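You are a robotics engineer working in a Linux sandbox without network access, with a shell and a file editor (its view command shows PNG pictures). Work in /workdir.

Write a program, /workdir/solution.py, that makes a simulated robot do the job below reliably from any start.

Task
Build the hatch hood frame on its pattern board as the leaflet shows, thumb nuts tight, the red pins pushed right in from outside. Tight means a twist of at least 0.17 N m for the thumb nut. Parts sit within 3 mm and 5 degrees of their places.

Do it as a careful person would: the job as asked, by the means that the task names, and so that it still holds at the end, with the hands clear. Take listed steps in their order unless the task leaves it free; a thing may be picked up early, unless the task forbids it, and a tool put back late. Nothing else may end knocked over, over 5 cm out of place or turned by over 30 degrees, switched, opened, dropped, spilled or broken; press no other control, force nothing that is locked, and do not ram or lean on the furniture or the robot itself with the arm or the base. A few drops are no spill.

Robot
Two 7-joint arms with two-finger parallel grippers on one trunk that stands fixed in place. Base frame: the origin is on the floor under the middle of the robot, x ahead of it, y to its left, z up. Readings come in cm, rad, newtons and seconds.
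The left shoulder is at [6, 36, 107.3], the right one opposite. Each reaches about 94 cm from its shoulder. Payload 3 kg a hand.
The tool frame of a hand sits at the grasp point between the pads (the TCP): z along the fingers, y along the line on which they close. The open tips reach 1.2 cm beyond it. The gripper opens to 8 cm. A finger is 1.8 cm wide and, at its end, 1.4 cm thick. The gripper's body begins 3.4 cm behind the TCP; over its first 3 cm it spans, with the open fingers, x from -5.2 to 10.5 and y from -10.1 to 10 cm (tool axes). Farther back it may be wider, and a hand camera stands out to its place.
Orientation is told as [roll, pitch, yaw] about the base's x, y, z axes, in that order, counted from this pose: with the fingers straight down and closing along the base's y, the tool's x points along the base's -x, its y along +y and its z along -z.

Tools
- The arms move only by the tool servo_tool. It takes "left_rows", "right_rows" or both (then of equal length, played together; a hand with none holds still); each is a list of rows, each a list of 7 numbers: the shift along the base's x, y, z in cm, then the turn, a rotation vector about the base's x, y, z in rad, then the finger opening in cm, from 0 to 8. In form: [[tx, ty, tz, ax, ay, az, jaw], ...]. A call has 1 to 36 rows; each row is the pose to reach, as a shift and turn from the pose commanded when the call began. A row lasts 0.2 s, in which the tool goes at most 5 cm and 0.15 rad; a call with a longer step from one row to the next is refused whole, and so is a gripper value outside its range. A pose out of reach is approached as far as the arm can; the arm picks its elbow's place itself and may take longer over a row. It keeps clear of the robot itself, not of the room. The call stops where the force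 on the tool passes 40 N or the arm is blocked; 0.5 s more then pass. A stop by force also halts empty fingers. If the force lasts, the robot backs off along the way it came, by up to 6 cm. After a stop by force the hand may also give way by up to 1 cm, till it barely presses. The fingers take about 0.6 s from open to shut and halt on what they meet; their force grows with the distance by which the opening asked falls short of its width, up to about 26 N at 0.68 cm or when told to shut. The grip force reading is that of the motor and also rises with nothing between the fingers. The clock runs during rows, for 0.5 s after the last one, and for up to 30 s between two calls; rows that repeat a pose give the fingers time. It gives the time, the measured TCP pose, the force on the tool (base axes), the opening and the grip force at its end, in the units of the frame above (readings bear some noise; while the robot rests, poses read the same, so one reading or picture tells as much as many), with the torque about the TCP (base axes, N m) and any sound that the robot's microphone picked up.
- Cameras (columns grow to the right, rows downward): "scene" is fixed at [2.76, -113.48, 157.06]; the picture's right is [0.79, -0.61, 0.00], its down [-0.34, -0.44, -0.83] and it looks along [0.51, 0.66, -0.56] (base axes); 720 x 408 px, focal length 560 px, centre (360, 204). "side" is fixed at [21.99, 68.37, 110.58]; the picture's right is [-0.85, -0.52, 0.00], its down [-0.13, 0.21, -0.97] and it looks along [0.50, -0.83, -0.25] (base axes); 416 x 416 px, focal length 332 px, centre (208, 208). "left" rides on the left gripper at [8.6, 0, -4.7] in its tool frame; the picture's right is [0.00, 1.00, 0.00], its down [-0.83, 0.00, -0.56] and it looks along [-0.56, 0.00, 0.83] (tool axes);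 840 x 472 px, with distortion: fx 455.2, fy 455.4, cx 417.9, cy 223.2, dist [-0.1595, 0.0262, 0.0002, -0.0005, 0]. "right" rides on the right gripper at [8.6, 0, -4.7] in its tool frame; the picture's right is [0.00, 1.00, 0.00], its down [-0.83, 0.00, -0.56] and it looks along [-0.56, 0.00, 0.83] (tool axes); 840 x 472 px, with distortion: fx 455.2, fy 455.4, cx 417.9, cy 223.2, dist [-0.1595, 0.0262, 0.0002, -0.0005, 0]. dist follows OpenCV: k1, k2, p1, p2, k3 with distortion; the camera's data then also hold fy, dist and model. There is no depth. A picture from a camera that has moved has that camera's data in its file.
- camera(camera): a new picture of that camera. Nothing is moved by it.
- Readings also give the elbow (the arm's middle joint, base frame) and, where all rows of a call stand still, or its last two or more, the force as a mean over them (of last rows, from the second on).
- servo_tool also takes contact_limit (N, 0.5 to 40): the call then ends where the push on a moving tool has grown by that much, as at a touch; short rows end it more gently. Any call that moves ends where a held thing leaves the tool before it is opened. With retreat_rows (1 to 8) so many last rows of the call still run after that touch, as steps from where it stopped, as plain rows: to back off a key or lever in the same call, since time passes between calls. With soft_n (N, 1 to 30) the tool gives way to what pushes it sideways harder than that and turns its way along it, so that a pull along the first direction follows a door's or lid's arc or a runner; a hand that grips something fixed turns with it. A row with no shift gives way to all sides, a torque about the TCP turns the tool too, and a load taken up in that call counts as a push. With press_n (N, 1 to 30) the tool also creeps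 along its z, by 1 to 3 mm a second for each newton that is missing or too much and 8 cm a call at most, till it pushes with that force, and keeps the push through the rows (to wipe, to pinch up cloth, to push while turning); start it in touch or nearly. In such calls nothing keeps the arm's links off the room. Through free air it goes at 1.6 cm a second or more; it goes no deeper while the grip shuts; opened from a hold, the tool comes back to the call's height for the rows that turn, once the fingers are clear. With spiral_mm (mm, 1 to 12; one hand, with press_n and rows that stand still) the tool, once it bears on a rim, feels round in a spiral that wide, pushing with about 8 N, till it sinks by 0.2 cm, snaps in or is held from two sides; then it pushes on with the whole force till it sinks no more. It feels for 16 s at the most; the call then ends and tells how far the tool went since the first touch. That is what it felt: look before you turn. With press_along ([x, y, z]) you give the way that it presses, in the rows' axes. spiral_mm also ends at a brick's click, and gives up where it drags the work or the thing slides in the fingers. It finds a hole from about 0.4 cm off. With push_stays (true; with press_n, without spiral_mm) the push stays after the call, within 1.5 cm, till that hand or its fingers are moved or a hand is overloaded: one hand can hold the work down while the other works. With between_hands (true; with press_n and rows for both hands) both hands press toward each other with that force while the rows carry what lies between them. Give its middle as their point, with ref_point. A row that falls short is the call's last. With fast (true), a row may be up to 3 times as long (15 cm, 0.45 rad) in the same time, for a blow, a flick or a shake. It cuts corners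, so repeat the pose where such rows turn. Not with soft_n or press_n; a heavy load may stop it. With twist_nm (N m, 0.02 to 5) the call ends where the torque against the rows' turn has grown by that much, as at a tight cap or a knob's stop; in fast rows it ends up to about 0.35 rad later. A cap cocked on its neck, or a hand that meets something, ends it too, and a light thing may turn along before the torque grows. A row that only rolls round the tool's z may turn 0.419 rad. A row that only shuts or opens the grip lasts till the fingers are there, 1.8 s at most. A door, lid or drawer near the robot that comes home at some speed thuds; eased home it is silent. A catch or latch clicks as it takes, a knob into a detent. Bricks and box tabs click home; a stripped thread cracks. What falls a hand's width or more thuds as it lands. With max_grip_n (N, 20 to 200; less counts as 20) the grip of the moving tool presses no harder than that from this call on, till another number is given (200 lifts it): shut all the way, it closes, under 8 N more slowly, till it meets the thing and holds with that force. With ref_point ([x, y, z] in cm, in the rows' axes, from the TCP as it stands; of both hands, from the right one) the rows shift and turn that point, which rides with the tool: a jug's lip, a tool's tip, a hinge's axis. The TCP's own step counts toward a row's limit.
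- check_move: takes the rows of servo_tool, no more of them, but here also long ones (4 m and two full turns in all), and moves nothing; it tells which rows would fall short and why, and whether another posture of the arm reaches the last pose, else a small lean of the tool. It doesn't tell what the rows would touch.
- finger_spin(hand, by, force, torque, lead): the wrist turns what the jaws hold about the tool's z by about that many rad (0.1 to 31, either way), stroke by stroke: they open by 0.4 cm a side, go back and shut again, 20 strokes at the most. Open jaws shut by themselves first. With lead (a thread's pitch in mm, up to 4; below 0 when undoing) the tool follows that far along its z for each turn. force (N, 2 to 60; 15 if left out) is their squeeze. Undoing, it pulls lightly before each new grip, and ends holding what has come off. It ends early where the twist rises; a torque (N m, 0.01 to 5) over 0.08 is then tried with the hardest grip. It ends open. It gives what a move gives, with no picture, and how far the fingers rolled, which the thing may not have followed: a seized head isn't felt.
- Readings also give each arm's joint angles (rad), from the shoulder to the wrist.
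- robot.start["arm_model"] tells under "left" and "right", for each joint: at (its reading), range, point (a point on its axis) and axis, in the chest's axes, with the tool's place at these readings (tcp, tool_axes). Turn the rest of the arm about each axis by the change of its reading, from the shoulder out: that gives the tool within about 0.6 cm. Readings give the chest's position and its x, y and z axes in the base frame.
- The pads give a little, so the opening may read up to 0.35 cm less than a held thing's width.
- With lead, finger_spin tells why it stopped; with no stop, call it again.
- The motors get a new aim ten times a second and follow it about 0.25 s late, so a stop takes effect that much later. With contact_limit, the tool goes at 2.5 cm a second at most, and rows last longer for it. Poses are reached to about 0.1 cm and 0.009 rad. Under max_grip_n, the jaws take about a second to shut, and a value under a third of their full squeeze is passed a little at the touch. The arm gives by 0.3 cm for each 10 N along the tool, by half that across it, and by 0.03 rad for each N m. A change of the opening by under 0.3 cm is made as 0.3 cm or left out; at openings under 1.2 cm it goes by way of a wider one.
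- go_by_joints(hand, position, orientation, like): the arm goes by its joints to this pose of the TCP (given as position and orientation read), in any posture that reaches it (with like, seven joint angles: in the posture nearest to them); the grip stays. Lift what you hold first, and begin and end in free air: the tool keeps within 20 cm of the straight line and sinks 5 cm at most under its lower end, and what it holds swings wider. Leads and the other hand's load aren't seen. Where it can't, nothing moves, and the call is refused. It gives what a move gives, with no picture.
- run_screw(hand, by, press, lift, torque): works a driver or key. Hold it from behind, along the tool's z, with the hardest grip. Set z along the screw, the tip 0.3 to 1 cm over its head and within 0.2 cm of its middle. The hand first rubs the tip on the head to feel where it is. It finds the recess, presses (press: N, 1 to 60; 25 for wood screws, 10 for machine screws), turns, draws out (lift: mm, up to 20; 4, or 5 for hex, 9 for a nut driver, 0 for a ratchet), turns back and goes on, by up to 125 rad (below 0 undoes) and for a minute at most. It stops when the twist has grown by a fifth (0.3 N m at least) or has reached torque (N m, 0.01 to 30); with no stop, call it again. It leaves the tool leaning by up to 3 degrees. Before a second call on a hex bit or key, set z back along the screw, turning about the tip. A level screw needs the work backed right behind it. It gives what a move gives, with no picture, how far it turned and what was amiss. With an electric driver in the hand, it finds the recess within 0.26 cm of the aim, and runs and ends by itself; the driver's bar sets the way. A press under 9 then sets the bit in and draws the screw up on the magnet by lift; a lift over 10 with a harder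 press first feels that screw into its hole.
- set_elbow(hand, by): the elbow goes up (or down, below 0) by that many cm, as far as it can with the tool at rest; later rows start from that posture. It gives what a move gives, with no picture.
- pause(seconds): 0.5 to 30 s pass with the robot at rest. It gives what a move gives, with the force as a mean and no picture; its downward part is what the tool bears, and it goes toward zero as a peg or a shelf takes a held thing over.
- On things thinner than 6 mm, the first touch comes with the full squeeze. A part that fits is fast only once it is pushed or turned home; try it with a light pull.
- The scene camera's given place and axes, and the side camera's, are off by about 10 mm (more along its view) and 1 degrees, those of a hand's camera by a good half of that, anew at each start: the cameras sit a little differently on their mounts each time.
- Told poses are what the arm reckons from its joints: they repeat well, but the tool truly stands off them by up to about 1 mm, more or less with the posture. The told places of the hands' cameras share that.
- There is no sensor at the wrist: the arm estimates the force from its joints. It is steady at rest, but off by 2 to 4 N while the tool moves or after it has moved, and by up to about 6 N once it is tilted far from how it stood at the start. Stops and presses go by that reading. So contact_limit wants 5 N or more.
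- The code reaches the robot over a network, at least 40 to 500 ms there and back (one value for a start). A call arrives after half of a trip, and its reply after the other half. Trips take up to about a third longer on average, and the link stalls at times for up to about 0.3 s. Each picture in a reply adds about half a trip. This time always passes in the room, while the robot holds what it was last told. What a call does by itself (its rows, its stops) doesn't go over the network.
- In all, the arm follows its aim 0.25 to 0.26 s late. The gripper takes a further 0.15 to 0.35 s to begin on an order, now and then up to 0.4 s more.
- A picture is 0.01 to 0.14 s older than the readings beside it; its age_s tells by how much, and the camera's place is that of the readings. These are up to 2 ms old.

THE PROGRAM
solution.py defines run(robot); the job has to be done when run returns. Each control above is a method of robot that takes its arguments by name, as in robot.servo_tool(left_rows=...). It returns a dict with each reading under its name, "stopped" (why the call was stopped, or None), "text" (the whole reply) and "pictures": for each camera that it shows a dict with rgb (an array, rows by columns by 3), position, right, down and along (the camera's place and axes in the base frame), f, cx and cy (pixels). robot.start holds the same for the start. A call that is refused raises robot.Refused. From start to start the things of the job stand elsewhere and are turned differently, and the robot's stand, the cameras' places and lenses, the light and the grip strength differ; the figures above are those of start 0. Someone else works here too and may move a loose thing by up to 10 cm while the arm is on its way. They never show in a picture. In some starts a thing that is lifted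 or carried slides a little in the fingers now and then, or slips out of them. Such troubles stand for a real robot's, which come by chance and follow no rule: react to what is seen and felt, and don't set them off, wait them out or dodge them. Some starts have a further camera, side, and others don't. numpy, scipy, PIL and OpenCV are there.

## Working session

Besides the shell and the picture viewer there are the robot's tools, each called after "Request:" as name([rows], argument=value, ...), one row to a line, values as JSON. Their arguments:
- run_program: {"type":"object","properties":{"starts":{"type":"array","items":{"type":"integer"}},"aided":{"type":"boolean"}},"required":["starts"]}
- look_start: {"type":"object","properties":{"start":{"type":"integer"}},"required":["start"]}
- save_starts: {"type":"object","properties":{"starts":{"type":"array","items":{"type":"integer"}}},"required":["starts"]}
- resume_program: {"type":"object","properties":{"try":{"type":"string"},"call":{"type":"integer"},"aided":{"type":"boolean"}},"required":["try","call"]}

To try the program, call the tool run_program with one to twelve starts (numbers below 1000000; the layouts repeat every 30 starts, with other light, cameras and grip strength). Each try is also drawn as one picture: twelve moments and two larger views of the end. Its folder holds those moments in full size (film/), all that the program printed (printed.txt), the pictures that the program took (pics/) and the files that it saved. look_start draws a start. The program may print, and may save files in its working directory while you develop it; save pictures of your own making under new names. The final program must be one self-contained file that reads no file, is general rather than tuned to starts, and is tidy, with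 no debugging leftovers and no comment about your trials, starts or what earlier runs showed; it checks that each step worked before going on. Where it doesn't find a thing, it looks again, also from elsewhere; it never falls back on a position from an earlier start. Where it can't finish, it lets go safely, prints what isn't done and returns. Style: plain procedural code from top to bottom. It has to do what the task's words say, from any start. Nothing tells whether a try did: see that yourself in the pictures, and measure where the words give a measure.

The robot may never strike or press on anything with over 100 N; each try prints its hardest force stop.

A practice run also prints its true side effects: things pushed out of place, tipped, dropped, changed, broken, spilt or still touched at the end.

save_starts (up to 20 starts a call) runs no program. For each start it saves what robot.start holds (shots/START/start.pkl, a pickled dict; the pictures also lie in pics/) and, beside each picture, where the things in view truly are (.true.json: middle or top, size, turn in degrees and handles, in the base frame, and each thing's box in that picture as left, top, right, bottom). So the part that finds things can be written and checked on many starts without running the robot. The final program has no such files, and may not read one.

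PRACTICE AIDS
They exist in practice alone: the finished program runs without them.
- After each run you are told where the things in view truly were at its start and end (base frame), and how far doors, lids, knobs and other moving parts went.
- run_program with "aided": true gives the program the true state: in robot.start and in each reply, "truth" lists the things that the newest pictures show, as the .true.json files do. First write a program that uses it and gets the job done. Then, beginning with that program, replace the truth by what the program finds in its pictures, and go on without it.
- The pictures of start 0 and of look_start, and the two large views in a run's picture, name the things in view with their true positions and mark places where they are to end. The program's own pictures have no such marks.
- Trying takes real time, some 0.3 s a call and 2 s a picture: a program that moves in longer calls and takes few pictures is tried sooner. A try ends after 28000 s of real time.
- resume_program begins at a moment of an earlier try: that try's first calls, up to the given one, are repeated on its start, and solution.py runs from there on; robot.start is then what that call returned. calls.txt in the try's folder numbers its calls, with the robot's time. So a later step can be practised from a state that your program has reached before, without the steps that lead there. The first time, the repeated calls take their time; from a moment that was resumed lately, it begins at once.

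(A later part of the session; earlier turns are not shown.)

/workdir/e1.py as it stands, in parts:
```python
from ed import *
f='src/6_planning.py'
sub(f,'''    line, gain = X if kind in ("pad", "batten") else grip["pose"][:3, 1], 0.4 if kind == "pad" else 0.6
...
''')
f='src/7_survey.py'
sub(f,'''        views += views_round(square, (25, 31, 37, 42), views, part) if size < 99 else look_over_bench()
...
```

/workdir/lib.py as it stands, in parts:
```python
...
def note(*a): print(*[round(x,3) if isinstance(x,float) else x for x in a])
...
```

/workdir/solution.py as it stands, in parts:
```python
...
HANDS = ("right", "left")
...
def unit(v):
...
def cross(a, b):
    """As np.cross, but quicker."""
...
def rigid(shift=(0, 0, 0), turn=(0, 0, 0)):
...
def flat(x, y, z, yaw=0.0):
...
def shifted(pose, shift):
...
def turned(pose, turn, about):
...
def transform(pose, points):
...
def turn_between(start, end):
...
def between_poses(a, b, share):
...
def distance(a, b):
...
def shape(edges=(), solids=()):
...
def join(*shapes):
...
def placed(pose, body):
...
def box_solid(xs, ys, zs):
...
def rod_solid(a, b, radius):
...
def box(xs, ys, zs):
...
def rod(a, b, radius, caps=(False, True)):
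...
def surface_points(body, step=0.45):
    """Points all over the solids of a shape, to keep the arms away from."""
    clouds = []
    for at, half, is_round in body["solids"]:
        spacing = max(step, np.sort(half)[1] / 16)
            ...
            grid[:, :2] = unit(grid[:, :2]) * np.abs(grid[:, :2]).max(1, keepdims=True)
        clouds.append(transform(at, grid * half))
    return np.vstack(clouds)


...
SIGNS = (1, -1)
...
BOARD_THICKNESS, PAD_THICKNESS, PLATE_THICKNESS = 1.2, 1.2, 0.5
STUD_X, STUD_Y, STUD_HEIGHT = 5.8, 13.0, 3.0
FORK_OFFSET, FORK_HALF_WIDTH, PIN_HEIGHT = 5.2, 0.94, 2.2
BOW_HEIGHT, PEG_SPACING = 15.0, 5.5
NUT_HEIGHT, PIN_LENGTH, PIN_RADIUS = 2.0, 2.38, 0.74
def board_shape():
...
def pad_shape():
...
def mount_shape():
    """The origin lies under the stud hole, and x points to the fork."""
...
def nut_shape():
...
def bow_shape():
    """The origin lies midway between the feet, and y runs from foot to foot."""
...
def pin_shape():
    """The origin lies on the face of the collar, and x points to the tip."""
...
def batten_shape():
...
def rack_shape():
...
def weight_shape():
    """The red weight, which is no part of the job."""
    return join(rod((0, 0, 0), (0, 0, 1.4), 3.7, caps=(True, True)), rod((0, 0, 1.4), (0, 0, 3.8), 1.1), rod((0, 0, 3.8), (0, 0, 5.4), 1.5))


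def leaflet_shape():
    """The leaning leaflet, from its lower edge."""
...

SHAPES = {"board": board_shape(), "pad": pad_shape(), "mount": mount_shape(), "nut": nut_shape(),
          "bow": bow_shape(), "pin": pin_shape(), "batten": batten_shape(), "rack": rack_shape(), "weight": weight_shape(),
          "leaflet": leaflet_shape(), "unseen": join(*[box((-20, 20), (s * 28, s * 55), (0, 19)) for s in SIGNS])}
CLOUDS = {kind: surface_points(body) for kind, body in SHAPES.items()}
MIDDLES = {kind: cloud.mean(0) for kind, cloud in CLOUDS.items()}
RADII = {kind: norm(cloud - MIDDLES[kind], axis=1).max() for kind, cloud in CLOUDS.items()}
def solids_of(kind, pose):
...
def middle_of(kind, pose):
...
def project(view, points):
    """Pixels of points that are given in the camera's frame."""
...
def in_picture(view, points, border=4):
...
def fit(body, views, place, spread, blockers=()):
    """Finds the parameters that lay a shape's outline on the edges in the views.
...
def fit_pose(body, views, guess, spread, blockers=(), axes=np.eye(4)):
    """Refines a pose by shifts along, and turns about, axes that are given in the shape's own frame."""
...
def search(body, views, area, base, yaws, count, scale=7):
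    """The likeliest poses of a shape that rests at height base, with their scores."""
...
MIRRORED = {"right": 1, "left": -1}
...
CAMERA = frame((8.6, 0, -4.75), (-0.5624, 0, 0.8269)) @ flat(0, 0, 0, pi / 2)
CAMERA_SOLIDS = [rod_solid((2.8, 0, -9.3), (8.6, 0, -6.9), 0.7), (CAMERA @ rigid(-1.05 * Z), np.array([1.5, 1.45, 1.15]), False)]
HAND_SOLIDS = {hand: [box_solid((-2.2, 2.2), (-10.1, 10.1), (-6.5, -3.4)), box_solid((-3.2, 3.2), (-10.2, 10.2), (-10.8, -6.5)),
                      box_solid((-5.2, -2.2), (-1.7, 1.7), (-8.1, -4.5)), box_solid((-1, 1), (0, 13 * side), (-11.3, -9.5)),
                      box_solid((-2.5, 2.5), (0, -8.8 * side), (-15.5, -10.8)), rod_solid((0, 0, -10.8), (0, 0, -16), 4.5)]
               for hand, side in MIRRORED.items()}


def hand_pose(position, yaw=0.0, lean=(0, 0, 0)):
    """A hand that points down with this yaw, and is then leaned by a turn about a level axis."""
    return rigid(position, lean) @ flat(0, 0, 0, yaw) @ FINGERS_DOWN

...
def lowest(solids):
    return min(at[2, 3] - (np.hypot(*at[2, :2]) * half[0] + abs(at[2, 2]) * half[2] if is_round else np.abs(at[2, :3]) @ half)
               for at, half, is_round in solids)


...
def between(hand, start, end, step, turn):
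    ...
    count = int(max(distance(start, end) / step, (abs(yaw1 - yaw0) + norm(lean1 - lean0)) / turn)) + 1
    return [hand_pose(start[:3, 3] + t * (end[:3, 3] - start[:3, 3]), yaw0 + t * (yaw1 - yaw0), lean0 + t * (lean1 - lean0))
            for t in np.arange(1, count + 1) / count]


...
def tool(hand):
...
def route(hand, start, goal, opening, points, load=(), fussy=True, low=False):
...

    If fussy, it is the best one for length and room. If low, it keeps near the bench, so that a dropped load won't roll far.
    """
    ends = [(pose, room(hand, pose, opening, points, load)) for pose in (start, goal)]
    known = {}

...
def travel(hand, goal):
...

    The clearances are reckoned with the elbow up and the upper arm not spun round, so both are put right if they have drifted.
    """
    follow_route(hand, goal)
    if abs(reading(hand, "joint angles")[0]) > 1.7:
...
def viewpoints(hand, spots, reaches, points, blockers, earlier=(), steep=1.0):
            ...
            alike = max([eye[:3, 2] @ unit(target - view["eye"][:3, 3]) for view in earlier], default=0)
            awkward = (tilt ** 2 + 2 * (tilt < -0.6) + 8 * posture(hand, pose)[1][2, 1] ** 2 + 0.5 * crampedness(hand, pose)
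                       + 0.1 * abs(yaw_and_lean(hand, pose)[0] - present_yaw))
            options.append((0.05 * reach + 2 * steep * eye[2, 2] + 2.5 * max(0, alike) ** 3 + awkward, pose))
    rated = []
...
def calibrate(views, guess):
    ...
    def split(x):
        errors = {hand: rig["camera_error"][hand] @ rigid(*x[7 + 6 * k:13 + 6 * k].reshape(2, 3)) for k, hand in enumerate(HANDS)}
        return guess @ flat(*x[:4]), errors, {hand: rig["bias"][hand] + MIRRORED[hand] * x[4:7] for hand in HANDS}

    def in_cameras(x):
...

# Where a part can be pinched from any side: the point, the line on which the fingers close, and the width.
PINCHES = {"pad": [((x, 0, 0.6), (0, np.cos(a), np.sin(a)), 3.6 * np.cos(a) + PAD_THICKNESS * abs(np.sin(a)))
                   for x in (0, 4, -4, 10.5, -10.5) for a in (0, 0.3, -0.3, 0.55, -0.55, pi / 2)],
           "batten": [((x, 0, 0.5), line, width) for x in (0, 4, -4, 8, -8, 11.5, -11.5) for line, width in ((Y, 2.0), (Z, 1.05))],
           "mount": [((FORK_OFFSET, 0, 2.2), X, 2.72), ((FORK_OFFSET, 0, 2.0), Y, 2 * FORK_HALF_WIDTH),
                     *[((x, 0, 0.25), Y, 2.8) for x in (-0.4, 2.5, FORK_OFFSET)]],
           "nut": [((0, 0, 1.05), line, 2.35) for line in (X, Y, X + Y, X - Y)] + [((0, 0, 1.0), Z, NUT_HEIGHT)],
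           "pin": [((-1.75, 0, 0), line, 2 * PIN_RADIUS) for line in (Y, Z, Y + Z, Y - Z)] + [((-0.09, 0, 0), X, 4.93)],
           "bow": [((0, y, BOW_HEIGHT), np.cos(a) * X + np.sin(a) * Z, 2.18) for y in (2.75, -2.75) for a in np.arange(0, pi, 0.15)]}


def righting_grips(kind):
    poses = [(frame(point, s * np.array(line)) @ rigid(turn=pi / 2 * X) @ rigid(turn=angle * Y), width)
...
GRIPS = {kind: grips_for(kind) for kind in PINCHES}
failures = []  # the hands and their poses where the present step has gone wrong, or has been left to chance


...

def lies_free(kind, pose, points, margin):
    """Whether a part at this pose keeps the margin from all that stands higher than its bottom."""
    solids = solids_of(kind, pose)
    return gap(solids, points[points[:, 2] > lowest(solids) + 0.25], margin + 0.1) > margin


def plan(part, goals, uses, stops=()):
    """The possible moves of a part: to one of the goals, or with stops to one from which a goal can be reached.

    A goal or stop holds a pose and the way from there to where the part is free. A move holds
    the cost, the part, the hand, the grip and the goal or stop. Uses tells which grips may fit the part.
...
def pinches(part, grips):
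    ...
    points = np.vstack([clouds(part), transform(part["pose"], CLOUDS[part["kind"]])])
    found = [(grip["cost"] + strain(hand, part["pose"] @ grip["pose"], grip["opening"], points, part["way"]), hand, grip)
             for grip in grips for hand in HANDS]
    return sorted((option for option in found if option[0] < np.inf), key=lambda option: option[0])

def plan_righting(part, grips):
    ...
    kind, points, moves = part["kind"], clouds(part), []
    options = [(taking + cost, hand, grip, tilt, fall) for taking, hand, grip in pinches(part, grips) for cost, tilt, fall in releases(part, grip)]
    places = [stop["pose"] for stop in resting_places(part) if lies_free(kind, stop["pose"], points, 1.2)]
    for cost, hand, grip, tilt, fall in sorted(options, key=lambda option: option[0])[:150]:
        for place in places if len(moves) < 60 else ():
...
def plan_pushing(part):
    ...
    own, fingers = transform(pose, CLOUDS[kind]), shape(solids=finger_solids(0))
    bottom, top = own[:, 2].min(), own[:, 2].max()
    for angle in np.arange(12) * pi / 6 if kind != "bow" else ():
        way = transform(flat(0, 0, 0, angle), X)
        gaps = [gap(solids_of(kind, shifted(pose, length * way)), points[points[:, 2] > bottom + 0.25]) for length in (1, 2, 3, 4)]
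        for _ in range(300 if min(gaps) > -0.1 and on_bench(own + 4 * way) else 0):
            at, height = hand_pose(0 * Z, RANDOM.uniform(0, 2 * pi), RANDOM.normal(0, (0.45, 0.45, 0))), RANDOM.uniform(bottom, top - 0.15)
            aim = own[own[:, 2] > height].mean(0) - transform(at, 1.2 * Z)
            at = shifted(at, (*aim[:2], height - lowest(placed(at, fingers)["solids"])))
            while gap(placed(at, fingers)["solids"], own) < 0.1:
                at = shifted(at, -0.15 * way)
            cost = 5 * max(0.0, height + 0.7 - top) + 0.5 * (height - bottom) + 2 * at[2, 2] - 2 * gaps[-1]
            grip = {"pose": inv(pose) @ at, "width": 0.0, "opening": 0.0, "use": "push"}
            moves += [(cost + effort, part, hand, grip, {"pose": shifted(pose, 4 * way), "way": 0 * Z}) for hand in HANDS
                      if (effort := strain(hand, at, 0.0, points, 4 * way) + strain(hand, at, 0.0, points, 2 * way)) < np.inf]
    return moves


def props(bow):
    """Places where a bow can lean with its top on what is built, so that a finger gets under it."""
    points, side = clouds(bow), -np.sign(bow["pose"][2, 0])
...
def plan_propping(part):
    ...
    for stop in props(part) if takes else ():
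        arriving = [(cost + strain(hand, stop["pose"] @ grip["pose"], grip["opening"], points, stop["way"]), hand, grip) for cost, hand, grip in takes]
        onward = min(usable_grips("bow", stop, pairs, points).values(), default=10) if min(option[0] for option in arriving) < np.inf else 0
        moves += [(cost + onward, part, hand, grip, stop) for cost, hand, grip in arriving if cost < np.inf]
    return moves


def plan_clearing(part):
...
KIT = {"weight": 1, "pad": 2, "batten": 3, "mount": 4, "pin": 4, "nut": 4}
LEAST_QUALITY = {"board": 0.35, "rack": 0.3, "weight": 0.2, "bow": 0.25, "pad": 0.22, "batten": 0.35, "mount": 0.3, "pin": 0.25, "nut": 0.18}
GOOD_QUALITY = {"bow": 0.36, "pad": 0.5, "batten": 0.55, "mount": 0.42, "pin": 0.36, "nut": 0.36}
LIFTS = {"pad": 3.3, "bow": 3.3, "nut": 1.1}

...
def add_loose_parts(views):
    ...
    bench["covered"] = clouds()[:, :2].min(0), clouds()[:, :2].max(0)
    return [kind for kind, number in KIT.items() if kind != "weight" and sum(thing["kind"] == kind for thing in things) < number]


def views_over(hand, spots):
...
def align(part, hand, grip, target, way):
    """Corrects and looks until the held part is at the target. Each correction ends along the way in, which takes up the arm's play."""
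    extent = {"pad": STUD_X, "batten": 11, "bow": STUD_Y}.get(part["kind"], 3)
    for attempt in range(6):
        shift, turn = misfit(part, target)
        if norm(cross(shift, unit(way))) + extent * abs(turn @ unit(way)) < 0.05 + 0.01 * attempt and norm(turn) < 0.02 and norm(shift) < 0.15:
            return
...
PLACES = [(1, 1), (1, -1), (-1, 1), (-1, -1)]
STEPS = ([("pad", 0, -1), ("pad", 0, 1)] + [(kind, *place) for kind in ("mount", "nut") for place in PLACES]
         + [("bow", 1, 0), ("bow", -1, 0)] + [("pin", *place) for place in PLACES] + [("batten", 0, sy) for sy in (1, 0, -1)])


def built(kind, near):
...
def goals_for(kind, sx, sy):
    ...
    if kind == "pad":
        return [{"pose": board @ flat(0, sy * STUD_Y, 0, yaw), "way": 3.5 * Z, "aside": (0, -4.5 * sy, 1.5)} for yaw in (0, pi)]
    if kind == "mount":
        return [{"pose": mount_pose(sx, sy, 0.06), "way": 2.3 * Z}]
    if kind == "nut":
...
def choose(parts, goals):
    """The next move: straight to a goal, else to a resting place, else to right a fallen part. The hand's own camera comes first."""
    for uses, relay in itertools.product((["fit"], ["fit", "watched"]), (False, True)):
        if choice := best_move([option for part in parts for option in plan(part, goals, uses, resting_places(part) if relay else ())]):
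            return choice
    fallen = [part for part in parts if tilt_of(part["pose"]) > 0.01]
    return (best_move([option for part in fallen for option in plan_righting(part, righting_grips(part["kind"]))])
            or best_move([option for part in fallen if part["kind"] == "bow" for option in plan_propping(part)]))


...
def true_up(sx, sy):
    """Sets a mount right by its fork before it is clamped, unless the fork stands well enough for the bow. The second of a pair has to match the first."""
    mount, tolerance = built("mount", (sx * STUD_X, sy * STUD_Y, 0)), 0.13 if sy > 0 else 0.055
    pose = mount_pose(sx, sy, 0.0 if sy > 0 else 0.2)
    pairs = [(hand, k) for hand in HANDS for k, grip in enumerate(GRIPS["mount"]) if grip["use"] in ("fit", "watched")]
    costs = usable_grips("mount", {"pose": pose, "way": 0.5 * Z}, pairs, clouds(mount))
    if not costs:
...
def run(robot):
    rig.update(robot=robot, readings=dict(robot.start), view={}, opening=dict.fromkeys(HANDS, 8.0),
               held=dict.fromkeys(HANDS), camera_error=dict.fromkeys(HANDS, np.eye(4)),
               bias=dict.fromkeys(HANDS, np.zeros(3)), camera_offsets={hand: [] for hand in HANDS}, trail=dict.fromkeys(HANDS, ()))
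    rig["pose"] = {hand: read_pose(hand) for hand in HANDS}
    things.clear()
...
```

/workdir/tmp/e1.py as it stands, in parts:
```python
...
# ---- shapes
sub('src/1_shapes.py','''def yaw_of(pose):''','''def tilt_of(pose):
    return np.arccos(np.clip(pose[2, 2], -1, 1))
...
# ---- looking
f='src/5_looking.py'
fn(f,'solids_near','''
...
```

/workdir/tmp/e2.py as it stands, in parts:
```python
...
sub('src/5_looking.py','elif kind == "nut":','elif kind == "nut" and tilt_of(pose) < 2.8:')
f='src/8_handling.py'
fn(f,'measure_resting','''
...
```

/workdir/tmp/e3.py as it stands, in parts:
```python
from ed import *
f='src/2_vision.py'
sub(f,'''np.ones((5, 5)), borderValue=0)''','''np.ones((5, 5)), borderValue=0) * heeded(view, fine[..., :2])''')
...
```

```bash
cd /workdir && cat > tmp/wrap.py <<'EOF'
import collections
P=collections.defaultdict(list)
def R(f,a,b,text): P[f].append((a,b,text.strip('\n')))
f='1_shapes'
R(f,273,273,'''
    return join(rod((0, 0, 0), (0, 0, 1.4), 3.7, caps=(True, True)), rod((0, 0, 1.4), (0, 0, 3.8), 1.1),
                rod((0, 0, 3.8), (0, 0, 5.4), 1.5))''')
R(f,281,283,'''
SHAPES = {"board": board_shape(), "pad": pad_shape(), "mount": mount_shape(), "nut": nut_shape(),
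          "bow": bow_shape(), "pin": pin_shape(), "batten": batten_shape(), "rack": rack_shape(),
          "weight": weight_shape(), "leaflet": leaflet_shape(),
          "unseen": join(*[box((-20, 20), (s * 28, s * 55), (0, 19)) for s in SIGNS])}''')
f='2_vision'
R(f,130,131,'''
    nearness = cv2.dilate(strength.astype(np.float32), np.ones((1, 1 + 2 * (reach // 12 + 1))))
    nearness = np.pad(cv2.GaussianBlur(nearness, (5, 1), 0), ((0, 0), (1, 1)))''')
R(f,215,215,'''
            edges = np.dstack([(xx - yy) * scaled, 2 * xy * scaled, weight])
            total[4 * i:4 * (i + rows), 4 * j:4 * (j + columns)] += edges''')
R(f,247,247,'''
    """For each of eight directions, how clear an edge (0 to 4) the views show at or next to each height and place."""''')
R(f,275,275,'''
                angles = np.arctan2(tangents[:, 1], tangents[:, 0]) + yaw + pi / 2
                directions = np.rint(angles * 8 / pi).astype(int) % 8''')
f='3_arms'
R(f,12,16,'''
CAMERA_SOLIDS = [rod_solid((2.8, 0, -9.3), (8.6, 0, -6.9), 0.7),
                 (CAMERA @ rigid(-1.05 * Z), np.array([1.5, 1.45, 1.15]), False)]
HAND_SOLIDS = {hand: [box_solid((-2.2, 2.2), (-10.1, 10.1), (-6.5, -3.4)),
                      box_solid((-3.2, 3.2), (-10.2, 10.2), (-10.8, -6.5)),
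                      box_solid((-5.2, -2.2), (-1.7, 1.7), (-8.1, -4.5)),
                      box_solid((-1, 1), (0, 13 * side), (-11.3, -9.5)),
                      box_solid((-2.5, 2.5), (0, -8.8 * side), (-15.5, -10.8)),
                      rod_solid((0, 0, -10.8), (0, 0, -16), 4.5)]
               for hand, side in MIRRORED.items()}''')
R(f,25,25,'''
    """How the arm stands with its forearm untwisted: elbow, wrist frame, span, roll of the hand, bend of the wrist."""''')
R(f,73,73,'''
        low, high = (centres - radii[:, None]).min(0), (centres + radii[:, None]).max(0)
        points = points[cv2.inRange(points[None], low, high)[0] > 0]''')
R(f,86,87,'''
    return min(at[2, 3] - (np.hypot(*at[2, :2]) * half[0] + abs(at[2, 2]) * half[2] if is_round
                           else np.abs(at[2, :3]) @ half) for at, half, is_round in solids)''')
R(f,104,105,'''
    return [hand_pose(start[:3, 3] + t * (end[:3, 3] - start[:3, 3]), yaw0 + t * (yaw1 - yaw0),
                      lean0 + t * (lean1 - lean0)) for t in np.arange(1, count + 1) / count]''')
f='4_moves'
R(f,5,5,'''
# The robot, its latest readings, and for each hand its pose, its opening, its load and its camera's true place.
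rig = {}''')
R(f,35,35,'''
    """Takes the measured pose for the commanded one if they differ, as they do when the hand gives way at a stop."""''')
R(f,88,89,'''
    arms = [robot_solids(hand, shifted(pose, -down * Z), opening) for down in ((0, 4) if loaded else (0,))]
    return np.vstack([surface_points(shape(solids=grown(arm, 4.0)), 2.5) for arm in arms])''')
R(f,115,115,'''
    If fussy, it is the best one for length and room. If low, it keeps near the bench, so that a dropped
    load won't roll far.''')
R(f,142,142,'''
        sideways.sort(key=lambda out: cost_of([pose, out, at_height(out, out[2, 3] + 12)], np.inf))
        return [pose, *sideways[:2]]''')
R(f,168,168,'''
        retraced = between(hand, back[-1], start, 1.5, 0.12) if back else ()
        if any(room(hand, pose, opening, points, load) < -0.2 for pose in retraced):''')
R(f,183,183,'''
    The clearances are reckoned with the elbow up and the upper arm not spun round, so both are put right
    if they have drifted.''')
f='5_looking'
R(f,35,35,'''
    yaws, tilts = np.arange(-8, 8) * pi / 8, (-0.75, -0.5, -0.25, 0.0, 0.25, 0.45)
    for reach, yaw, tilt in itertools.product(reaches, yaws, tilts):''')
R(f,40,41,'''
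            awkward = (tilt ** 2 + 2 * (tilt < -0.6) + 8 * posture(hand, pose)[1][2, 1] ** 2
                       + 0.5 * crampedness(hand, pose) + 0.1 * abs(yaw_and_lean(hand, pose)[0] - present_yaw))''')
R(f,72,72,'''
        errors = {hand: rig["camera_error"][hand] @ rigid(*x[7 + 6 * k:13 + 6 * k].reshape(2, 3))
                  for k, hand in enumerate(HANDS)}''')
R(f,79,81,'''
    def in_views(x):
        return [view["eye"] @ pose for view, pose in zip(views, in_cameras(x))]

    def misses(x):
        offsets = [weight * (project(view, transform(pose, points)) - pixels).ravel()
                   for view, pose, (weight, points, pixels) in zip(views, in_cameras(x), sightings)]
        return np.concatenate([x / spread, *offsets])''')
R(f,89,89,'''
    values, quality, _ = fit(SHAPES["board"], views, in_views, spread / 12)''')
R(f,121,127,'''
    """Corrects a view's camera by where it sees the board and what is built on it, and notes by how much."""
    expected = rigid(rig["bias"][view["hand"]])
    assembly = [thing for thing in things if thing["built"] and thing is not left_out]
    body = join(*[placed(thing["pose"], SHAPES[thing["kind"]]) for thing in assembly])
    body["edges"] = body["edges"][norm(body["edges"][:, :3] - about, axis=1) < 19]
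    blockers = grown(solids_near(rigid(about), *assembly), 0.4)
    seen, quality, _ = fit_pose(body, [view], expected, [0.1, 0.1, 0.1, 0.004, 0.004, 0.004], blockers, rigid(about))
    note("anchor", view["hand"], quality, transform(seen, about) - about, turn_between(np.eye(4), seen))''')
R(f,185,186,'''
    half_turn = np.arange(-pi / 2, pi / 2, 0.02)
    yaws = {"nut": [0.0], "weight": [0.0], "pad": half_turn, "batten": half_turn,
            "rack": np.arange(-0.5, 0.5, 0.02)}.get(kind, np.arange(-pi, pi, 0.1))''')
R(f,196,206,'''
def all_tilts(rolls, pitches):
    return [rigid(turn=pitch * Y) @ rigid(turn=roll * X) for roll in rolls for pitch in pitches]


# How a part that has fallen may lie: its tilts, and the step between the yaws that are tried with each.
TUMBLES = {"pad": (all_tilts((0, 0.3, -0.3, pi / 2, 2.7, pi), np.arange(-6, 7) * 0.045), 0.04),
           "batten": (all_tilts((0, 0.4, -0.4, pi / 2), np.arange(0, 1.1, 0.04)), 0.04),
           "mount": (all_tilts((*np.arange(-5, 6) * 0.35, pi), np.arange(-5, 6) * 0.12) + all_tilts([0], [1.65]), 0.12),
           "nut": (all_tilts([0], (0, 0.3, 1.07, 1.3, 1.57, 2.85, pi)), 0.25),
           "pin": (all_tilts([0], np.arange(-7, 8) * 0.2), 0.15),
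           "bow": (all_tilts(np.arange(-2, 3) * 0.08, (0, 0.1, 0.2, *np.arange(0.3, 1.9, 0.1))), 0.06)}''')
R(f,224,224,'''
        lines = np.rint(project(view, ends[in_picture(view, ends, -20).all(1)])).astype(np.int32)
        cv2.polylines(mask, lines, False, 0, 6)''')
R(f,283,283,'''
        peaks += search_tilted(SHAPES[kind], tinted, area, levels, lies, np.arange(0, 2 * pi, TUMBLES[kind][1]), scale)''')
R(f,297,297,'''
    """The quality and pose of a part's likeliest lie in this area. Tilts are tried unless it clearly lies flat."""''')
f='6_planning'
R(f,13,53,'''
def make_grip(point, width, use, yaw, pitch, roll=0.0, cost=0.0, tips=True, slack=1.2):
    """With tips, the point gives the height of the lower corner of the finger tips."""
    pose = flat(*point, yaw) @ rigid(turn=roll * X) @ rigid(turn=pitch * Y) @ FINGERS_DOWN
    if tips:
        pose = shifted(pose, (1.2 * np.cos(pitch) + 0.9 * abs(np.sin(pitch))) * Z - 0.6 * pose[:3, 2] * (1, 1, 0))
    cost += 2 * (pitch ** 2 + roll ** 2) + 1.5 * (use == "watched") + 1.5 * max(0.0, 1.2 - slack)
    return {"pose": pose, "width": width, "opening": width + slack, "use": use, "cost": cost}


def pad_grips(yaw):
    """Across the pad, or on one of its pegs to drag it."""
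    for x, pitch, slack in itertools.product((0, 2.5, -3, 5, -5), np.arange(-6, 7, 2) / 10, (1.2, 0.6)):
        use = "fit" if 0 <= x <= 2.5 and pitch > -0.45 else "shift"
        yield make_grip((x if yaw else -x, 0, 0.2), 3.6, use, yaw, pitch, cost=0.2 * abs(x), slack=slack)
    for s, askew, pitch in itertools.product(SIGNS, np.arange(2, 9) * pi / 10, (-0.55, -0.42, -0.3, 0, 0.3)):
        yield make_grip((s * 8.3, 0, PAD_THICKNESS + 0.1), 0.5, "drag", yaw + askew, pitch, cost=1.0)


def batten_grips(yaw):
    """Across the batten, or at one of its ends to drag it."""
    for x, pitch, slack in itertools.product((4.5, 6, 0, -4.5, 9, -9), np.arange(-6, 7, 2) / 10, (1.2, 0.6)):
        use = "fit" if 4 <= x <= 6 and pitch > -0.35 else "shift"
        yield make_grip((x if yaw else -x, 0, 0.2), 2.0, use, yaw, pitch, cost=0.2 * abs(x - 4.5), slack=slack)
    for s, askew, pitch in itertools.product(SIGNS, (0, 0.4, -0.4), (-0.5, 0, 0.4, 0.7)):
        yield make_grip((s * 11.8, 0, 0.2), 2.0 + 1.5 * abs(askew), "drag", yaw + askew, pitch, cost=1.0 + abs(askew))


def mount_grips(yaw):
    """Across the fork or along it. To drag the mount, also on its plate, or askew."""
    for pitch in np.arange(-5, 10) / 10:
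        use = "fit" if yaw == 0 and pitch > -0.45 else "watched"
        yield make_grip((FORK_OFFSET, 0, 0.9), 2 * FORK_HALF_WIDTH, use, yaw, pitch)
    for pitch in np.arange(-5, 10) / 10:
        yield make_grip((FORK_OFFSET, 0, 1.3), 2.72, "shift", yaw + pi / 2, pitch, cost=0.5)
    on_plate = [((-0.3, 0, 0.06), 2.8 + abs(askew), askew) for askew in (0, 0.35, -0.35)]
    on_fork = [((FORK_OFFSET, 0, 1.3), 3.1, askew) for askew in (0.4, 0.8, 1.2, -0.4, -0.8, -1.2)]
    for pitch, (point, width, askew) in itertools.product((0.45, 0.6, 0.75, 0.9), on_plate + on_fork):
        yield make_grip(point, width, "drag", yaw + askew, pitch, cost=1.0 + abs(askew))
    for s, pitch in itertools.product(SIGNS, (0.6, 0.7, 0.8)):
        yield make_grip((FORK_OFFSET + s * 1.9, 0, 0.8), 2.72, "drag", yaw + pi / 2, pitch, cost=2.0, slack=5.0)


def pin_grips(yaw):
    """Across the head, or from end to end as a last resort."""
    for pitch in np.arange(-3, 8) / 10:
        use = "fit" if yaw and pitch > 0 else "shift"
        yield make_grip((-1.75, 0, 0.12 - PIN_RADIUS), 2 * PIN_RADIUS, use, yaw, pitch)
    for pitch in np.arange(-4, 7, 2) / 10:
        yield make_grip((-0.09, 0, 0.12 - PIN_RADIUS), 4.93, "shift", yaw + pi / 2, pitch, cost=5.0, slack=0.8)


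def bow_grips(yaw):
    """On the top, over the middle peg or between two pegs."""
    for y, pitch, roll in itertools.product((0, 2.75, -2.75), (0, 0.15, -0.15, 0.3), np.arange(-5, 6) / 10):
        if y or abs(roll) < 0.25:
            yield make_grip((0, y, BOW_HEIGHT), 2.18, "watched", yaw + pi / 2, pitch, roll, 0.2 * abs(y), tips=False)


def nut_grips(yaw):
    """Round the knob, from any side."""
    for turn, pitch in itertools.product(np.arange(8) * pi / 8, (0, 0.25, -0.25, 0.35, -0.35)):
        yield make_grip((0, 0, 1.9), 2.35, "fit", yaw + turn, pitch, cost=8 * abs(pitch), tips=False)


GRIPS = {kind: [*grips(0.0), *grips(pi)] for kind, grips in (
    ("pad", pad_grips), ("batten", batten_grips), ("mount", mount_grips),
    ("nut", nut_grips), ("pin", pin_grips), ("bow", bow_grips))}''')
R(f,55,64,'''
# Where a part can be pinched from any side: the point, the line on which the fingers close, and the width.
PINCHES = {"pad": [((x, 0, 0.6), (0, np.cos(a), np.sin(a)), 3.6 * np.cos(a) + PAD_THICKNESS * abs(np.sin(a)))
                   for x in (0, 4, -4, 10.5, -10.5) for a in (0, 0.3, -0.3, 0.55, -0.55, pi / 2)],
           "batten": [((x, 0, 0.5), line, width)
                      for x in (0, 4, -4, 8, -8, 11.5, -11.5) for line, width in ((Y, 2.0), (Z, 1.05))],
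           "mount": [((FORK_OFFSET, 0, 2.2), X, 2.72), ((FORK_OFFSET, 0, 2.0), Y, 2 * FORK_HALF_WIDTH),
                     *[((x, 0, 0.25), Y, 2.8) for x in (-0.4, 2.5, FORK_OFFSET)]],
           "nut": [((0, 0, 1.05), line, 2.35) for line in (X, Y, X + Y, X - Y)] + [((0, 0, 1.0), Z, NUT_HEIGHT)],
           "pin": [((-1.75, 0, 0), line, 2 * PIN_RADIUS) for line in (Y, Z, Y + Z, Y - Z)] + [((-0.09, 0, 0), X, 4.93)],
           "bow": [((0, y, BOW_HEIGHT), np.cos(a) * X + np.sin(a) * Z, 2.18)
                   for y in (2.75, -2.75) for a in np.arange(0, pi, 0.15)]}''')
R(f,78,78,'''
    from_above = [grip for grip in righting_grips(kind) if (part["pose"] @ grip["pose"])[2, 2] < -0.3]
    for proper in RANDOM.choice(from_above, 12000):''')
R(f,84,85,'''
            found.append({"pose": pose @ rigid((span.min() + span.max()) / 2 * Y), "use": "pluck",
                          "width": np.ptp(span), "opening": np.ptp(span) + 0.5,
                          "cost": proper["cost"] + abs(aside) + 3 * norm(askew[::2])})''')
R(f,89,90,'''
failures = []  # the hands and their poses where the present step has gone wrong, or has been left to chance''')
R(f,98,99,'''
    """The cost of having the open hand at this pose and shifting it by way; infinite if it can't, or keeps failing."""
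    alike = sum(hand == other and distance(pose, there) < 3 and norm(turn_between(pose, there)) < 0.25
                for other, there in failures)''')
R(f,108,108,'''
    awkward = (0.01 * span + 0.12 * max(0.0, span - 68) ** 2 + max(0.0, 0.3 - bend) + wrist[2, 1] ** 2 / 2
               + 0.3 * crampedness(hand, pose))''')
R(f,115,118,'''
    costs = {}
    for hand, k in pairs:
        grip = GRIPS[kind][k]
        effort = strain(hand, place["pose"] @ grip["pose"], grip["opening"], points, place["way"])
        if effort < np.inf:
            costs[hand, k] = grip["cost"] / 2 + effort
    return costs''')
R(f,136,139,'''
def lies_free(kind, pose, points, margin):
    """Whether a part at this pose keeps the margin from all that stands higher than its bottom."""
    solids = solids_of(kind, pose)
    return gap(solids, points[points[:, 2] > lowest(solids) + 0.25], margin + 0.1) > margin


def can_slide(kind, start, end, points):
    return (abs(end[2, 3] - start[2, 3]) < 0.5 and norm(turn_between(start, end)) < 0.5
            and all(lies_free(kind, between_poses(start, end, t), points, 0.3) for t in (0.3, 0.5, 0.7)))''')
R(f,160,160,'''
    lifting = [pair for pair in pairs if grips[pair[1]]["use"] != "drag"]
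    lifting.sort(key=lambda pair: grips[pair[1]]["cost"])''')
R(f,163,164,'''
            slides = can_slide(kind, part["pose"], stop["pose"], points)''')
R(f,203,204,'''
    found = [(grip["cost"] + strain(hand, part["pose"] @ grip["pose"], grip["opening"], points, part["way"]),
              hand, grip) for grip in grips for hand in HANDS]''')
R(f,211,211,'''
    options = [(taking + cost, hand, grip, tilt, fall)
               for taking, hand, grip in pinches(part, grips) for cost, tilt, fall in releases(part, grip)]''')
R(f,217,218,'''
            effort = strain(hand, pose @ grip["pose"], grip["opening"], points, 2 * Z)
            if effort < np.inf:
                effort += 0.02 * distance(pose, part["pose"])
                moves.append((cost + effort, part, hand, grip, {"pose": pose, "way": 2 * Z}))''')
R(f,223,223,'''
    moves = plan_righting(part, plucking_grips(part))
    return [option for option in moves if distance(option[-1]["pose"], part["pose"]) > 5]''')
R(f,230,243,'''
    bottom, top = own[:, 2].min(), own[:, 2].max()
    standing = points[points[:, 2] > bottom + 0.25]
    for angle in np.arange(12) * pi / 6 if kind != "bow" else ():
        way = transform(flat(0, 0, 0, angle), X)
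        gaps = [gap(solids_of(kind, shifted(pose, length * way)), standing) for length in (1, 2, 3, 4)]
        for _ in range(300 if min(gaps) > -0.1 and on_bench(own + 4 * way) else 0):
            at = hand_pose(0 * Z, RANDOM.uniform(0, 2 * pi), RANDOM.normal(0, (0.45, 0.45, 0)))
            height = RANDOM.uniform(bottom, top - 0.15)
            aim = own[own[:, 2] > height].mean(0) - transform(at, 1.2 * Z)
            at = shifted(at, (*aim[:2], height - lowest(placed(at, fingers)["solids"])))
            while gap(placed(at, fingers)["solids"], own) < 0.1:
                at = shifted(at, -0.15 * way)
            cost = 5 * max(0.0, height + 0.7 - top) + 0.5 * (height - bottom) + 2 * at[2, 2] - 2 * gaps[-1]
            grip = {"pose": inv(pose) @ at, "width": 0.0, "opening": 0.0, "use": "push"}
            for hand in HANDS:
                effort = strain(hand, at, 0.0, points, 4 * way) + strain(hand, at, 0.0, points, 2 * way)
                if effort < np.inf:
                    moves.append((cost + effort, part, hand, grip, {"pose": shifted(pose, 4 * way), "way": 0 * Z}))''')
R(f,253,253,'''
        top_ends = transform(standing, [(side * 14, s * 4, 3.5) for s in SIGNS])
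        if stands_on_both_feet(standing) and gap([rod_solid(*top_ends, 1)], frame_points) < 0.1:''')
R(f,267,269,'''
        arriving = [(cost + strain(hand, stop["pose"] @ grip["pose"], grip["opening"], points, stop["way"]), hand, grip)
                    for cost, hand, grip in takes]
        arriving = [option for option in arriving if option[0] < np.inf]
        onward = min(usable_grips("bow", stop, pairs if arriving else [], points).values(), default=10)
        moves += [(cost + onward, part, hand, grip, stop) for cost, hand, grip in arriving]''')
R(f,281,282,'''
            stops = [stop for stop in resting_places(other) if lies_free(kind, stop["pose"], others, 1.5)
                     and lies_free(kind, stop["pose"], points, wanted + 0.5)]''')
f='7_survey'
R(f,6,6,'''
LEAST_QUALITY = {"board": 0.35, "rack": 0.3, "weight": 0.2,
                 "bow": 0.25, "pad": 0.22, "batten": 0.35, "mount": 0.3, "pin": 0.25, "nut": 0.18}''')
R(f,11,13,'''
def add_thing(kind, pose):
    """A thing also holds the way by which it is lifted, and the poses that are tried first if it is lost."""
    things.append({"kind": kind, "pose": pose, "built": kind == "board", "way": LIFTS.get(kind, 2.3) * Z, "hints": []})''')
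R(f,25,27,'''
        area, yaws = ((60, 95), (y - 26, y + 26)), np.arange(-0.3, 0.31, 0.02)
        found = [search(SHAPES["board"], [view], area, height, yaws, 1, 3)[0] for height in (72, 73.5, 75, 76.5, 78)]
        pose, _ = max(found, key=lambda entry: entry[1])''')
R(f,38,38,'''
    add_thing("board", board)''')
R(f,80,80,'''
    return [kind for kind, number in KIT.items()
            if kind != "weight" and sum(thing["kind"] == kind for thing in things) < number]''')
R(f,147,147,'''
                area = bench_area(middle_of(kind, pose), RADII[kind] + 7)
                quality, seen = likeliest_pose(other, views, area, tilted=False)''')
f='8_handling'
R(f,21,21,'''
    axes = level_axes(pose, (pose @ grip["pose"])[:3, 3])
    seen = measure(part, [look(hand)], axes, spread, spread * (4, 4, 1, 1, 1, 4))''')
R(f,27,27,'''
    """The shift and turn that take a part to the pose, leaving out a round part's turn about its own axis."""''')
R(f,52,52,'''
    """Moves until the hand meets something that pushes back, and eases off. Returns how far it stayed short."""''')
R(f,75,76,'''
    moved = distance(target, expected) > 0.5
    if moved and strain(hand, target, grip["opening"], obstacles(hand), part["way"]) == np.inf:
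        raise Trouble(f"the {kind} has moved")''')
R(f,93,93,'''
    """Slides or carries the held part to a resting place. Setting it down may undo a turn in the fingers."""''')
R(f,124,124,'''
    """Finds where the held part is against the assembly, by the hand's own camera, the other hand's, or both."""''')
R(f,149,149,'''
    """Corrects and looks until the held part is at the target.

    Each correction ends along the way in, which takes up the arm's play.
    """''')
R(f,154,160,'''
        across = norm(cross(shift, unit(way))) + extent * abs(turn @ unit(way))
        if across < 0.05 + 0.01 * attempt and norm(turn) < 0.02 and norm(shift) < 0.15:
            return
        gain = 1.0 if attempt < 2 or norm(shift) > 0.2 else 0.6
        aim = shifted(turned(tool(hand), gain * turn, part["pose"][:3, 3]), gain * shift)
        home = shifted(aim, -way)
        if not reachable(hand, home, -0.4) or room(hand, home, grip["width"], clouds(part)) < -0.35:
            raise Trouble(f"the {part['kind']} can't be fitted as it is held")
        crowded = room(hand, home, grip["width"], obstacles(hand, part)) < -1.5''')
R(f,168,168,'''
    """Starts a bow in its forks with one foot first, and sweeps that foot outward till it leans on its fork.''')
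R(f,174,174,'''
        pose = shifted(turned(start, tilt * cross(Z, out), feet), aside * out - down * Z)
        if move(hand, pose, step=0.08, contact_limit=10):''')
R(f,212,212,'''
        slack = 2 if kind in ("nut", "pin") else 1.2
        if left < 0.3 and (not sees_held(part, hand, grip, False) or sits_at(part, goal["pose"], slack)):''')
R(f,228,228,'''
    """The hand that can make the longest clockwise sweep round the nut with the least lean, and its poses."""''')
R(f,234,237,'''
            pose = rigid(nut["pose"][:3, 3]) @ make_grip((0, 0, 2.35), 0, "fit", yaw, pitch, tips=False)["pose"]
            _, wrist, span, _, _ = posture(hand, pose)
            if reachable(hand, pose, 0.3) and abs(wrist[2, 1]) < 0.45 and room(hand, pose, NUT_OPENING, points) > 0.05:
                sweep = sweep[-23 if pitch else -36:] + [pose]
                options.append((len(sweep) * (1 if pitch else 2) - 8 * abs(pitch) - 0.05 * span, hand, sweep))''')
R(f,256,256,'''
    """Grips the nut, turns it and lets go. Returns the gaps and twists read near the end, or all along if probing."""''')
f='9_job'
R(f,6,7,'''
STEPS = ([("pad", 0, -1), ("pad", 0, 1)] + [(kind, *place) for kind in ("mount", "nut") for place in PLACES]
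         + [("bow", 1, 0), ("bow", -1, 0)] + [("pin", *place) for place in PLACES]
         + [("batten", 0, sy) for sy in (1, 0, -1)])''')
R(f,27,27,'''
    pegs = transform(inv(on_stud) @ built("pad", stud)["pose"], [(s * 8.3, 0, PAD_THICKNESS) for s in SIGNS])
    peg = min(pegs - 2.5 * X, key=norm)''')
R(f,31,32,'''
    aside = (peg[1] - share * fork) / (2 - share)
    return on_stud @ flat(peg[0] / 2, aside, 0, (fork - aside) / FORK_OFFSET)''')
R(f,39,39,'''
        return [{"pose": board @ flat(0, sy * STUD_Y, 0, yaw), "way": 3.5 * Z, "aside": (0, -4.5 * sy, 1.5)}
                for yaw in (0, pi)]''')
R(f,61,61,'''
    cheapest = sorted(moves, key=lambda option: option[0])[:25]
    return next((option[1:] for option in cheapest if has_way(*option[1:])), None)''')
R(f,65,67,'''
    """The next move: straight to a goal, else to a resting place, else to right a fallen part.

    Grips that keep the part under the hand's own camera come first.
    """
    for uses, relay in itertools.product((["fit"], ["fit", "watched"]), (False, True)):
        moves = [option for part in parts for option in plan(part, goals, uses, resting_places(part) if relay else ())]
        if choice := best_move(moves):''')
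R(f,116,116,'''
    """Sets a mount right by its fork before it is clamped, unless the fork stands well enough for the bow.

    The second of a pair has to match the first.
    """''')
R(f,168,168,'''
    """After a mishap, frees the hands and finds the part. If it is at its final place, it is finished there."""''')
R(f,230,232,'''
    rig.update(robot=robot, readings=dict(robot.start), view={}, opening=dict.fromkeys(HANDS, 8.0),
               held=dict.fromkeys(HANDS), trail=dict.fromkeys(HANDS, ()), bias=dict.fromkeys(HANDS, np.zeros(3)),
               camera_error=dict.fromkeys(HANDS, np.eye(4)), camera_offsets={hand: [] for hand in HANDS})''')
R(f,248,248,'''
        listed = ", ".join(f"{left.count(kind)} x {kind}" for kind in dict.fromkeys(left))
        print(f"Stopped, as {error}. Not fitted: {listed}")''')
for f,edits in P.items():
    L=open('tmp/src_037a/%s.py'%f).read().split('\n')
    for a,b,text in sorted(edits,reverse=True): L[a-1:b]=text.split('\n')
    s='\n'.join(L)
    if f=='1_shapes':
        s=s.replace("    clouds = []\n","    pieces = []\n").replace("        clouds.append(transform(at, grid * half))\n    return np.vstack(clouds)","        pieces.append(transform(at, grid * half))\n    return np.vstack(pieces)")
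    open('src/%s.py'%f,'w').write(s)
EOF
diff -rq src tmp/src_037a; python tmp/wrap.py && python build.py && python lint.py; grep -n '.\{121,\}' solution.py; grep -n 'grips_for\|built=True\| grip(\|TUMBLES' *.py exp/*.py | grep -v '^solution' | head -30
```

```text
2320 lines
unused top ['run']
undefined top s
undefined top kind
undefined top body
undefined top cloud
undefined top hand
undefined top side
undefined top x
undefined top y
undefined top sx
undefined top sy
undefined top grips
undefined top a
undefined top line
undefined top width
undefined top z
undefined top place
unused local search_tilted {'score'}
long 0 lines 2320
t54.py:12:peaks=search_tilted(SHAPES[kind],W,area,(top,top+4.2),*TUMBLES[kind],7)
t8.py:19:        part.update(pose=shifted(goal['pose'],-0.8*Z*(kind=='nut')),built=True)
```

```bash
cd /workdir && cat lib.py | head -60; cat t75.py; ls runs/034* | head -30; ls runs | tail -30
```

```text
import glob,pickle
for f in sorted(glob.glob('/workdir/src/[0-9]*.py')):
    exec(compile(open(f).read(),f,'exec'))
np.set_printoptions(suppress=True,linewidth=200,precision=3)
from mont import mont
def overlay(view,body,pose,zoom=2,pad=15,blockers=(),crop=True,col=(0,255,0),im=None):
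    P,_=visible_edges(view,body,pose,blockers); uv=project(view,transform(inv(view['eye'])@pose,P))
    img=np.clip(view['image'],0,255).astype(np.uint8)[...,::-1]
    lo,hi=np.array([0,0]),np.array(img.shape[1::-1])
    if crop and len(uv): lo=np.maximum(uv.min(0)-pad,0).astype(int); hi=np.minimum(uv.max(0)+pad,hi).astype(int)
    if im is None: im=cv2.resize(img[lo[1]:hi[1],lo[0]:hi[0]],None,fx=zoom,fy=zoom,interpolation=cv2.INTER_CUBIC)
    for u in (uv-lo+.5)*zoom-.5: cv2.circle(im,(int(u[0]*16),int(u[1]*16)),14,col,-1,cv2.LINE_AA,4)
    return im
def p6(T): return np.r_[T[:3,3],Rotation.from_matrix(T[:3,:3]).as_euler('xyz')]
def load_views(run):
    from PIL import Image
    V=pickle.load(open(f'/workdir/runs/{run}/views.pkl','rb'))
    files=[f for f in sorted(glob.glob(f'/workdir/runs/{run}/pics/*.png')) if not f.split('/')[-1].startswith('000_')]
    for v,f in zip(V,files):
        v['image']=cv2.GaussianBlur(np.array(Image.open(f).convert('RGB')).astype(np.float32),(0,0),0.7)
        v['gradients']=[cv2.Scharr(v['image'],-1,dx,1-dx,scale=1/32) for dx in (1,0)]
    return V
def note(*a): print(*[round(x,3) if isinstance(x,float) else x for x in a])
def save_state(*a): pass
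def show_truth(*a): pass
def load_state(path):
    s=pickle.load(open(f'/workdir/runs/{path}.pkl','rb')); rig.update(s[0]); things[:]=s[1]; bench.update(s[2])
    rig.setdefault('bias',dict.fromkeys(HANDS,np.zeros(3))); rig.setdefault('trail',dict.fromkeys(HANDS,()))
    for t in things:
        t.setdefault('hints',[])
        if t['kind']=='nut': t['way']=LIFTS['nut']*Z
        t.setdefault('way',(3.3 if t['kind'] in('pad','bow') else 2.3)*Z)
        if not t['built'] and t['kind'] in GRIPS: t['pose']=rested(t['kind'],t['pose'])
    blank={'image':np.zeros((472,840,3)),'focal':np.array([455.,455.]),'centre':np.array([418.,223.]),'dist':np.array([-0.16,0.026,0,0,0])}
    rig['view']={h:blank for h in HANDS}
def pic_files(run):
    n=sum(c[0]=='camera' for c in pickle.load(open(f'/workdir/runs/{run}/log.pkl','rb')))
    return all_pics(run)[-n:]
def all_pics(run): return [f for f in sorted(glob.glob(f'/workdir/runs/{run}/pics/*.png'),key=lambda f:int(f.split('/')[-1].split('_')[0])) if not f.split('/')[-1].startswith('000_')]
def fill(run,v):
    from PIL import Image
    v['image']=np.array(Image.open(pic_files(run)[v['pic']-1]).convert('RGB'))
    return v
def load_fits(run):
    F=[]
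    with open(f'/workdir/runs/{run}/fits.pkl','rb') as f:
        while True:
            try: x=pickle.load(f)
            except EOFError: return F
            F+=x if isinstance(x,list) else [x]
def replay_views(run,upto=10**9,frm=0):
    """all camera views of a run, rebuilt from its log"""
    from PIL import Image
    L=pickle.load(open(f'/workdir/runs/{run}/log.pkl','rb')); files=pic_files(run)
    rig['readings']=dict(L[0][2]); rig.setdefault('camera_error',dict.fromkeys(HANDS,np.eye(4))); rig.setdefault('view',{}); V=[]; n=0
    for i,(name,kw,r) in enumerate(L[1:upto+1],1):
        if isinstance(r,str): continue
        rig['readings'].update(r)
        if name=='camera':
            n+=1
from lib import *
import lib,time
lib.note=lambda *a:None
def show(st,pick,n=None,setpose=None):
    load_state(st); rig['pose']={h:parking_pose(h) for h in HANDS}; rig['held']=dict.fromkeys(HANDS); failures.clear()
    n=n or sum(t['built'] for t in things)-1
    loose=[t for t in things if t['kind']==STEPS[n][0] and not t['built']]
    part=pick(loose)
    if setpose is not None: part['pose']=setpose
    t=time.time(); ch=next_move(loose,part,[{**g,'final':1} for g in goals_for(*STEPS[n])])
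    if ch:
        pt,h,g,goal=ch; print(st,pt['kind'],p6(pt['pose']),h,g['use'],p6(g['pose']),'width %.2f'%g['width'],'take-z',(pt['pose']@g['pose'])[:3,2].round(2),'to',p6(goal['pose']),'tilt %.2f fall %.2f'%(tilt_of(goal['pose']),lowest(solids_of(pt['kind'],goal['pose']))-floor_under(goal['pose'][:3,3])),'%.0fs'%(time.time()-t),flush=True)
    else: print(st,'no plan','%.0fs'%(time.time()-t),flush=True)
if __name__=='__main__':
  show('036_start23/crash',lambda l:l[0])
  show('036_start26/crash',lambda l:None,17)
  show('036_start17/t376',lambda l:[t for t in l if t['hints'] and abs(t['hints'][1][1,3]+23.9)<1][0],setpose=flat(80.126,-27.367,75.269,0.056))
  load_state('036_start5/crash'); h='right'
  L=pickle.load(open('runs/036_start5/log.pkl','rb'))
  for c in L[655:]: print(c[0],c[2].get('right_position'),c[2].get('right_orientation'),len(c[1].get('right_rows',[])))
runs/034_start39:
calls.txt
crash.pkl
film
film.png
fits.pkl
log.pkl
notes.txt
pics
printed.txt
s0.pkl
s1.pkl
s10.pkl
s11.pkl
s12.pkl
s13.pkl
s14.pkl
s15.pkl
s2.pkl
s3.pkl
s4.pkl
s5.pkl
s6.pkl
s7.pkl
s8.pkl
s9.pkl
solution.py
t1905.pkl
t1998.pkl

030_start37
030_start38
031_start29
032_start32
033_start32
034_start39
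034_start40
034_start41
034_start42
034_start43
034_start44
034_start45
034_start46
034_start47
034_start48
034_start49
034_start50
035_start42
036_start1
036_start11
036_start13
036_start16
036_start17
036_start20
036_start23
036_start26
036_start29
036_start3
036_start5
036_start8
```

```bash
cd /workdir && export OMP_NUM_THREADS=1 OPENBLAS_NUM_THREADS=1 && cat > t78.py <<'EOF'
# equivalence of two builds on saved states
import pickle,time,copy,sys,types
import numpy as np
def load(f):
    m=types.ModuleType('m'); exec(compile(open(f).read(),f,'exec'),m.__dict__); return m
A,B=load('tmp/before_wrap.py'),load('solution.py')
for k in A.GRIPS:
    assert len(A.GRIPS[k])==len(B.GRIPS[k]),k
    for a,b in zip(A.GRIPS[k],B.GRIPS[k]):
        assert a['use']==b['use'] and all(np.allclose(a[x],b[x]) for x in('pose','width','opening','cost')),(k,a,b)
for k in A.CLOUDS: assert np.allclose(A.CLOUDS[k],B.CLOUDS[k])
for k in A.TUMBLES: assert np.allclose(A.TUMBLES[k][1],np.arange(0,2*np.pi,B.TUMBLES[k][1])) and np.allclose(A.TUMBLES[k][0],B.TUMBLES[k][0])
print('tables same')
blank={'image':np.zeros((472,840,3)),'focal':np.array([455.,455.]),'centre':np.array([418.,223.]),'dist':np.array([-0.16,0.026,0,0,0])}
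def setup(M,path):
    s=pickle.load(open(f'runs/{path}.pkl','rb')); M.rig.update(s[0]); M.things[:]=s[1]; M.bench.update(s[2]); M.rig['trail']=dict.fromkeys(M.HANDS,()); M.rig['view']={h:blank for h in M.HANDS}
    M.rig['pose']={h:M.parking_pose(h) for h in M.HANDS}; M.rig['held']=dict.fromkeys(M.HANDS); M.failures.clear(); M.RANDOM=np.random.default_rng(0)
def nm(M,path,n=None):
    setup(M,path); n=n or sum(t['built'] for t in M.things)-1
    loose=[t for t in M.things if t['kind']==M.STEPS[n][0] and not t['built']]
    ch=M.next_move(loose,loose[0] if 'crash' in path else None,[{**g,'final':1} for g in M.goals_for(*M.STEPS[n])])
    if not ch: return None
    out=[ch[0]['pose'],ch[2]['pose'],ch[3]['pose']]
    if M.STEPS[n][0]=='nut':
        ch[0]['pose']=ch[3]['pose']; out+=M.strokes(ch[0])[1][:1]
    return np.array(out)
for path in ['034_start40/s%d'%k for k in(0,1,2,4,6,9,10,11,12,14,16,18)]+['036_start23/crash','034_start39/crash']:
    t=time.time(); a,b=nm(A,path),nm(B,path); print(path,None if a is None else a.shape, (a is None and b is None) or np.allclose(a,b),'%.0f'%(time.time()-t),flush=True)
EOF
timeout 560 python t78.py
```

```text
tables same
034_start40/s0 (3, 4, 4) True 2
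034_start40/s1 (3, 4, 4) True 8
034_start40/s2 (3, 4, 4) True 19
034_start40/s4 (3, 4, 4) True 2
034_start40/s6 (4, 4, 4) True 8
034_start40/s9 (4, 4, 4) True 5Traceback (most recent call last):
  File "/workdir/t78.py", line 28, in <module>
    t=time.time(); a,b=nm(A,path),nm(B,path); print(path,None if a is None else a.shape, (a is None and b is None) or np.allclose(a,b),'%.0f'%(time.time()-t),flush=True)
                       ~~^^^^^^^^
  File "/workdir/t78.py", line 19, in nm
    setup(M,path); n=n or sum(t['built'] for t in M.things)-1
    ~~~~~^^^^^^^^
  File "/workdir/t78.py", line 16, in setup
    s=pickle.load(open(f'runs/{path}.pkl','rb')); M.rig.update(s[0]); M.things[:]=s[1]; M.bench.update(s[2]); M.rig['trail']=dict.fromkeys(M.HANDS,()); M.rig['view']={h:blank for h in M.HANDS}
                  ~~~~^^^^^^^^^^^^^^^^^^^^^^^^^
FileNotFoundError: [Errno 2] No such file or directory: 'runs/034_start40/s10.pkl'
```

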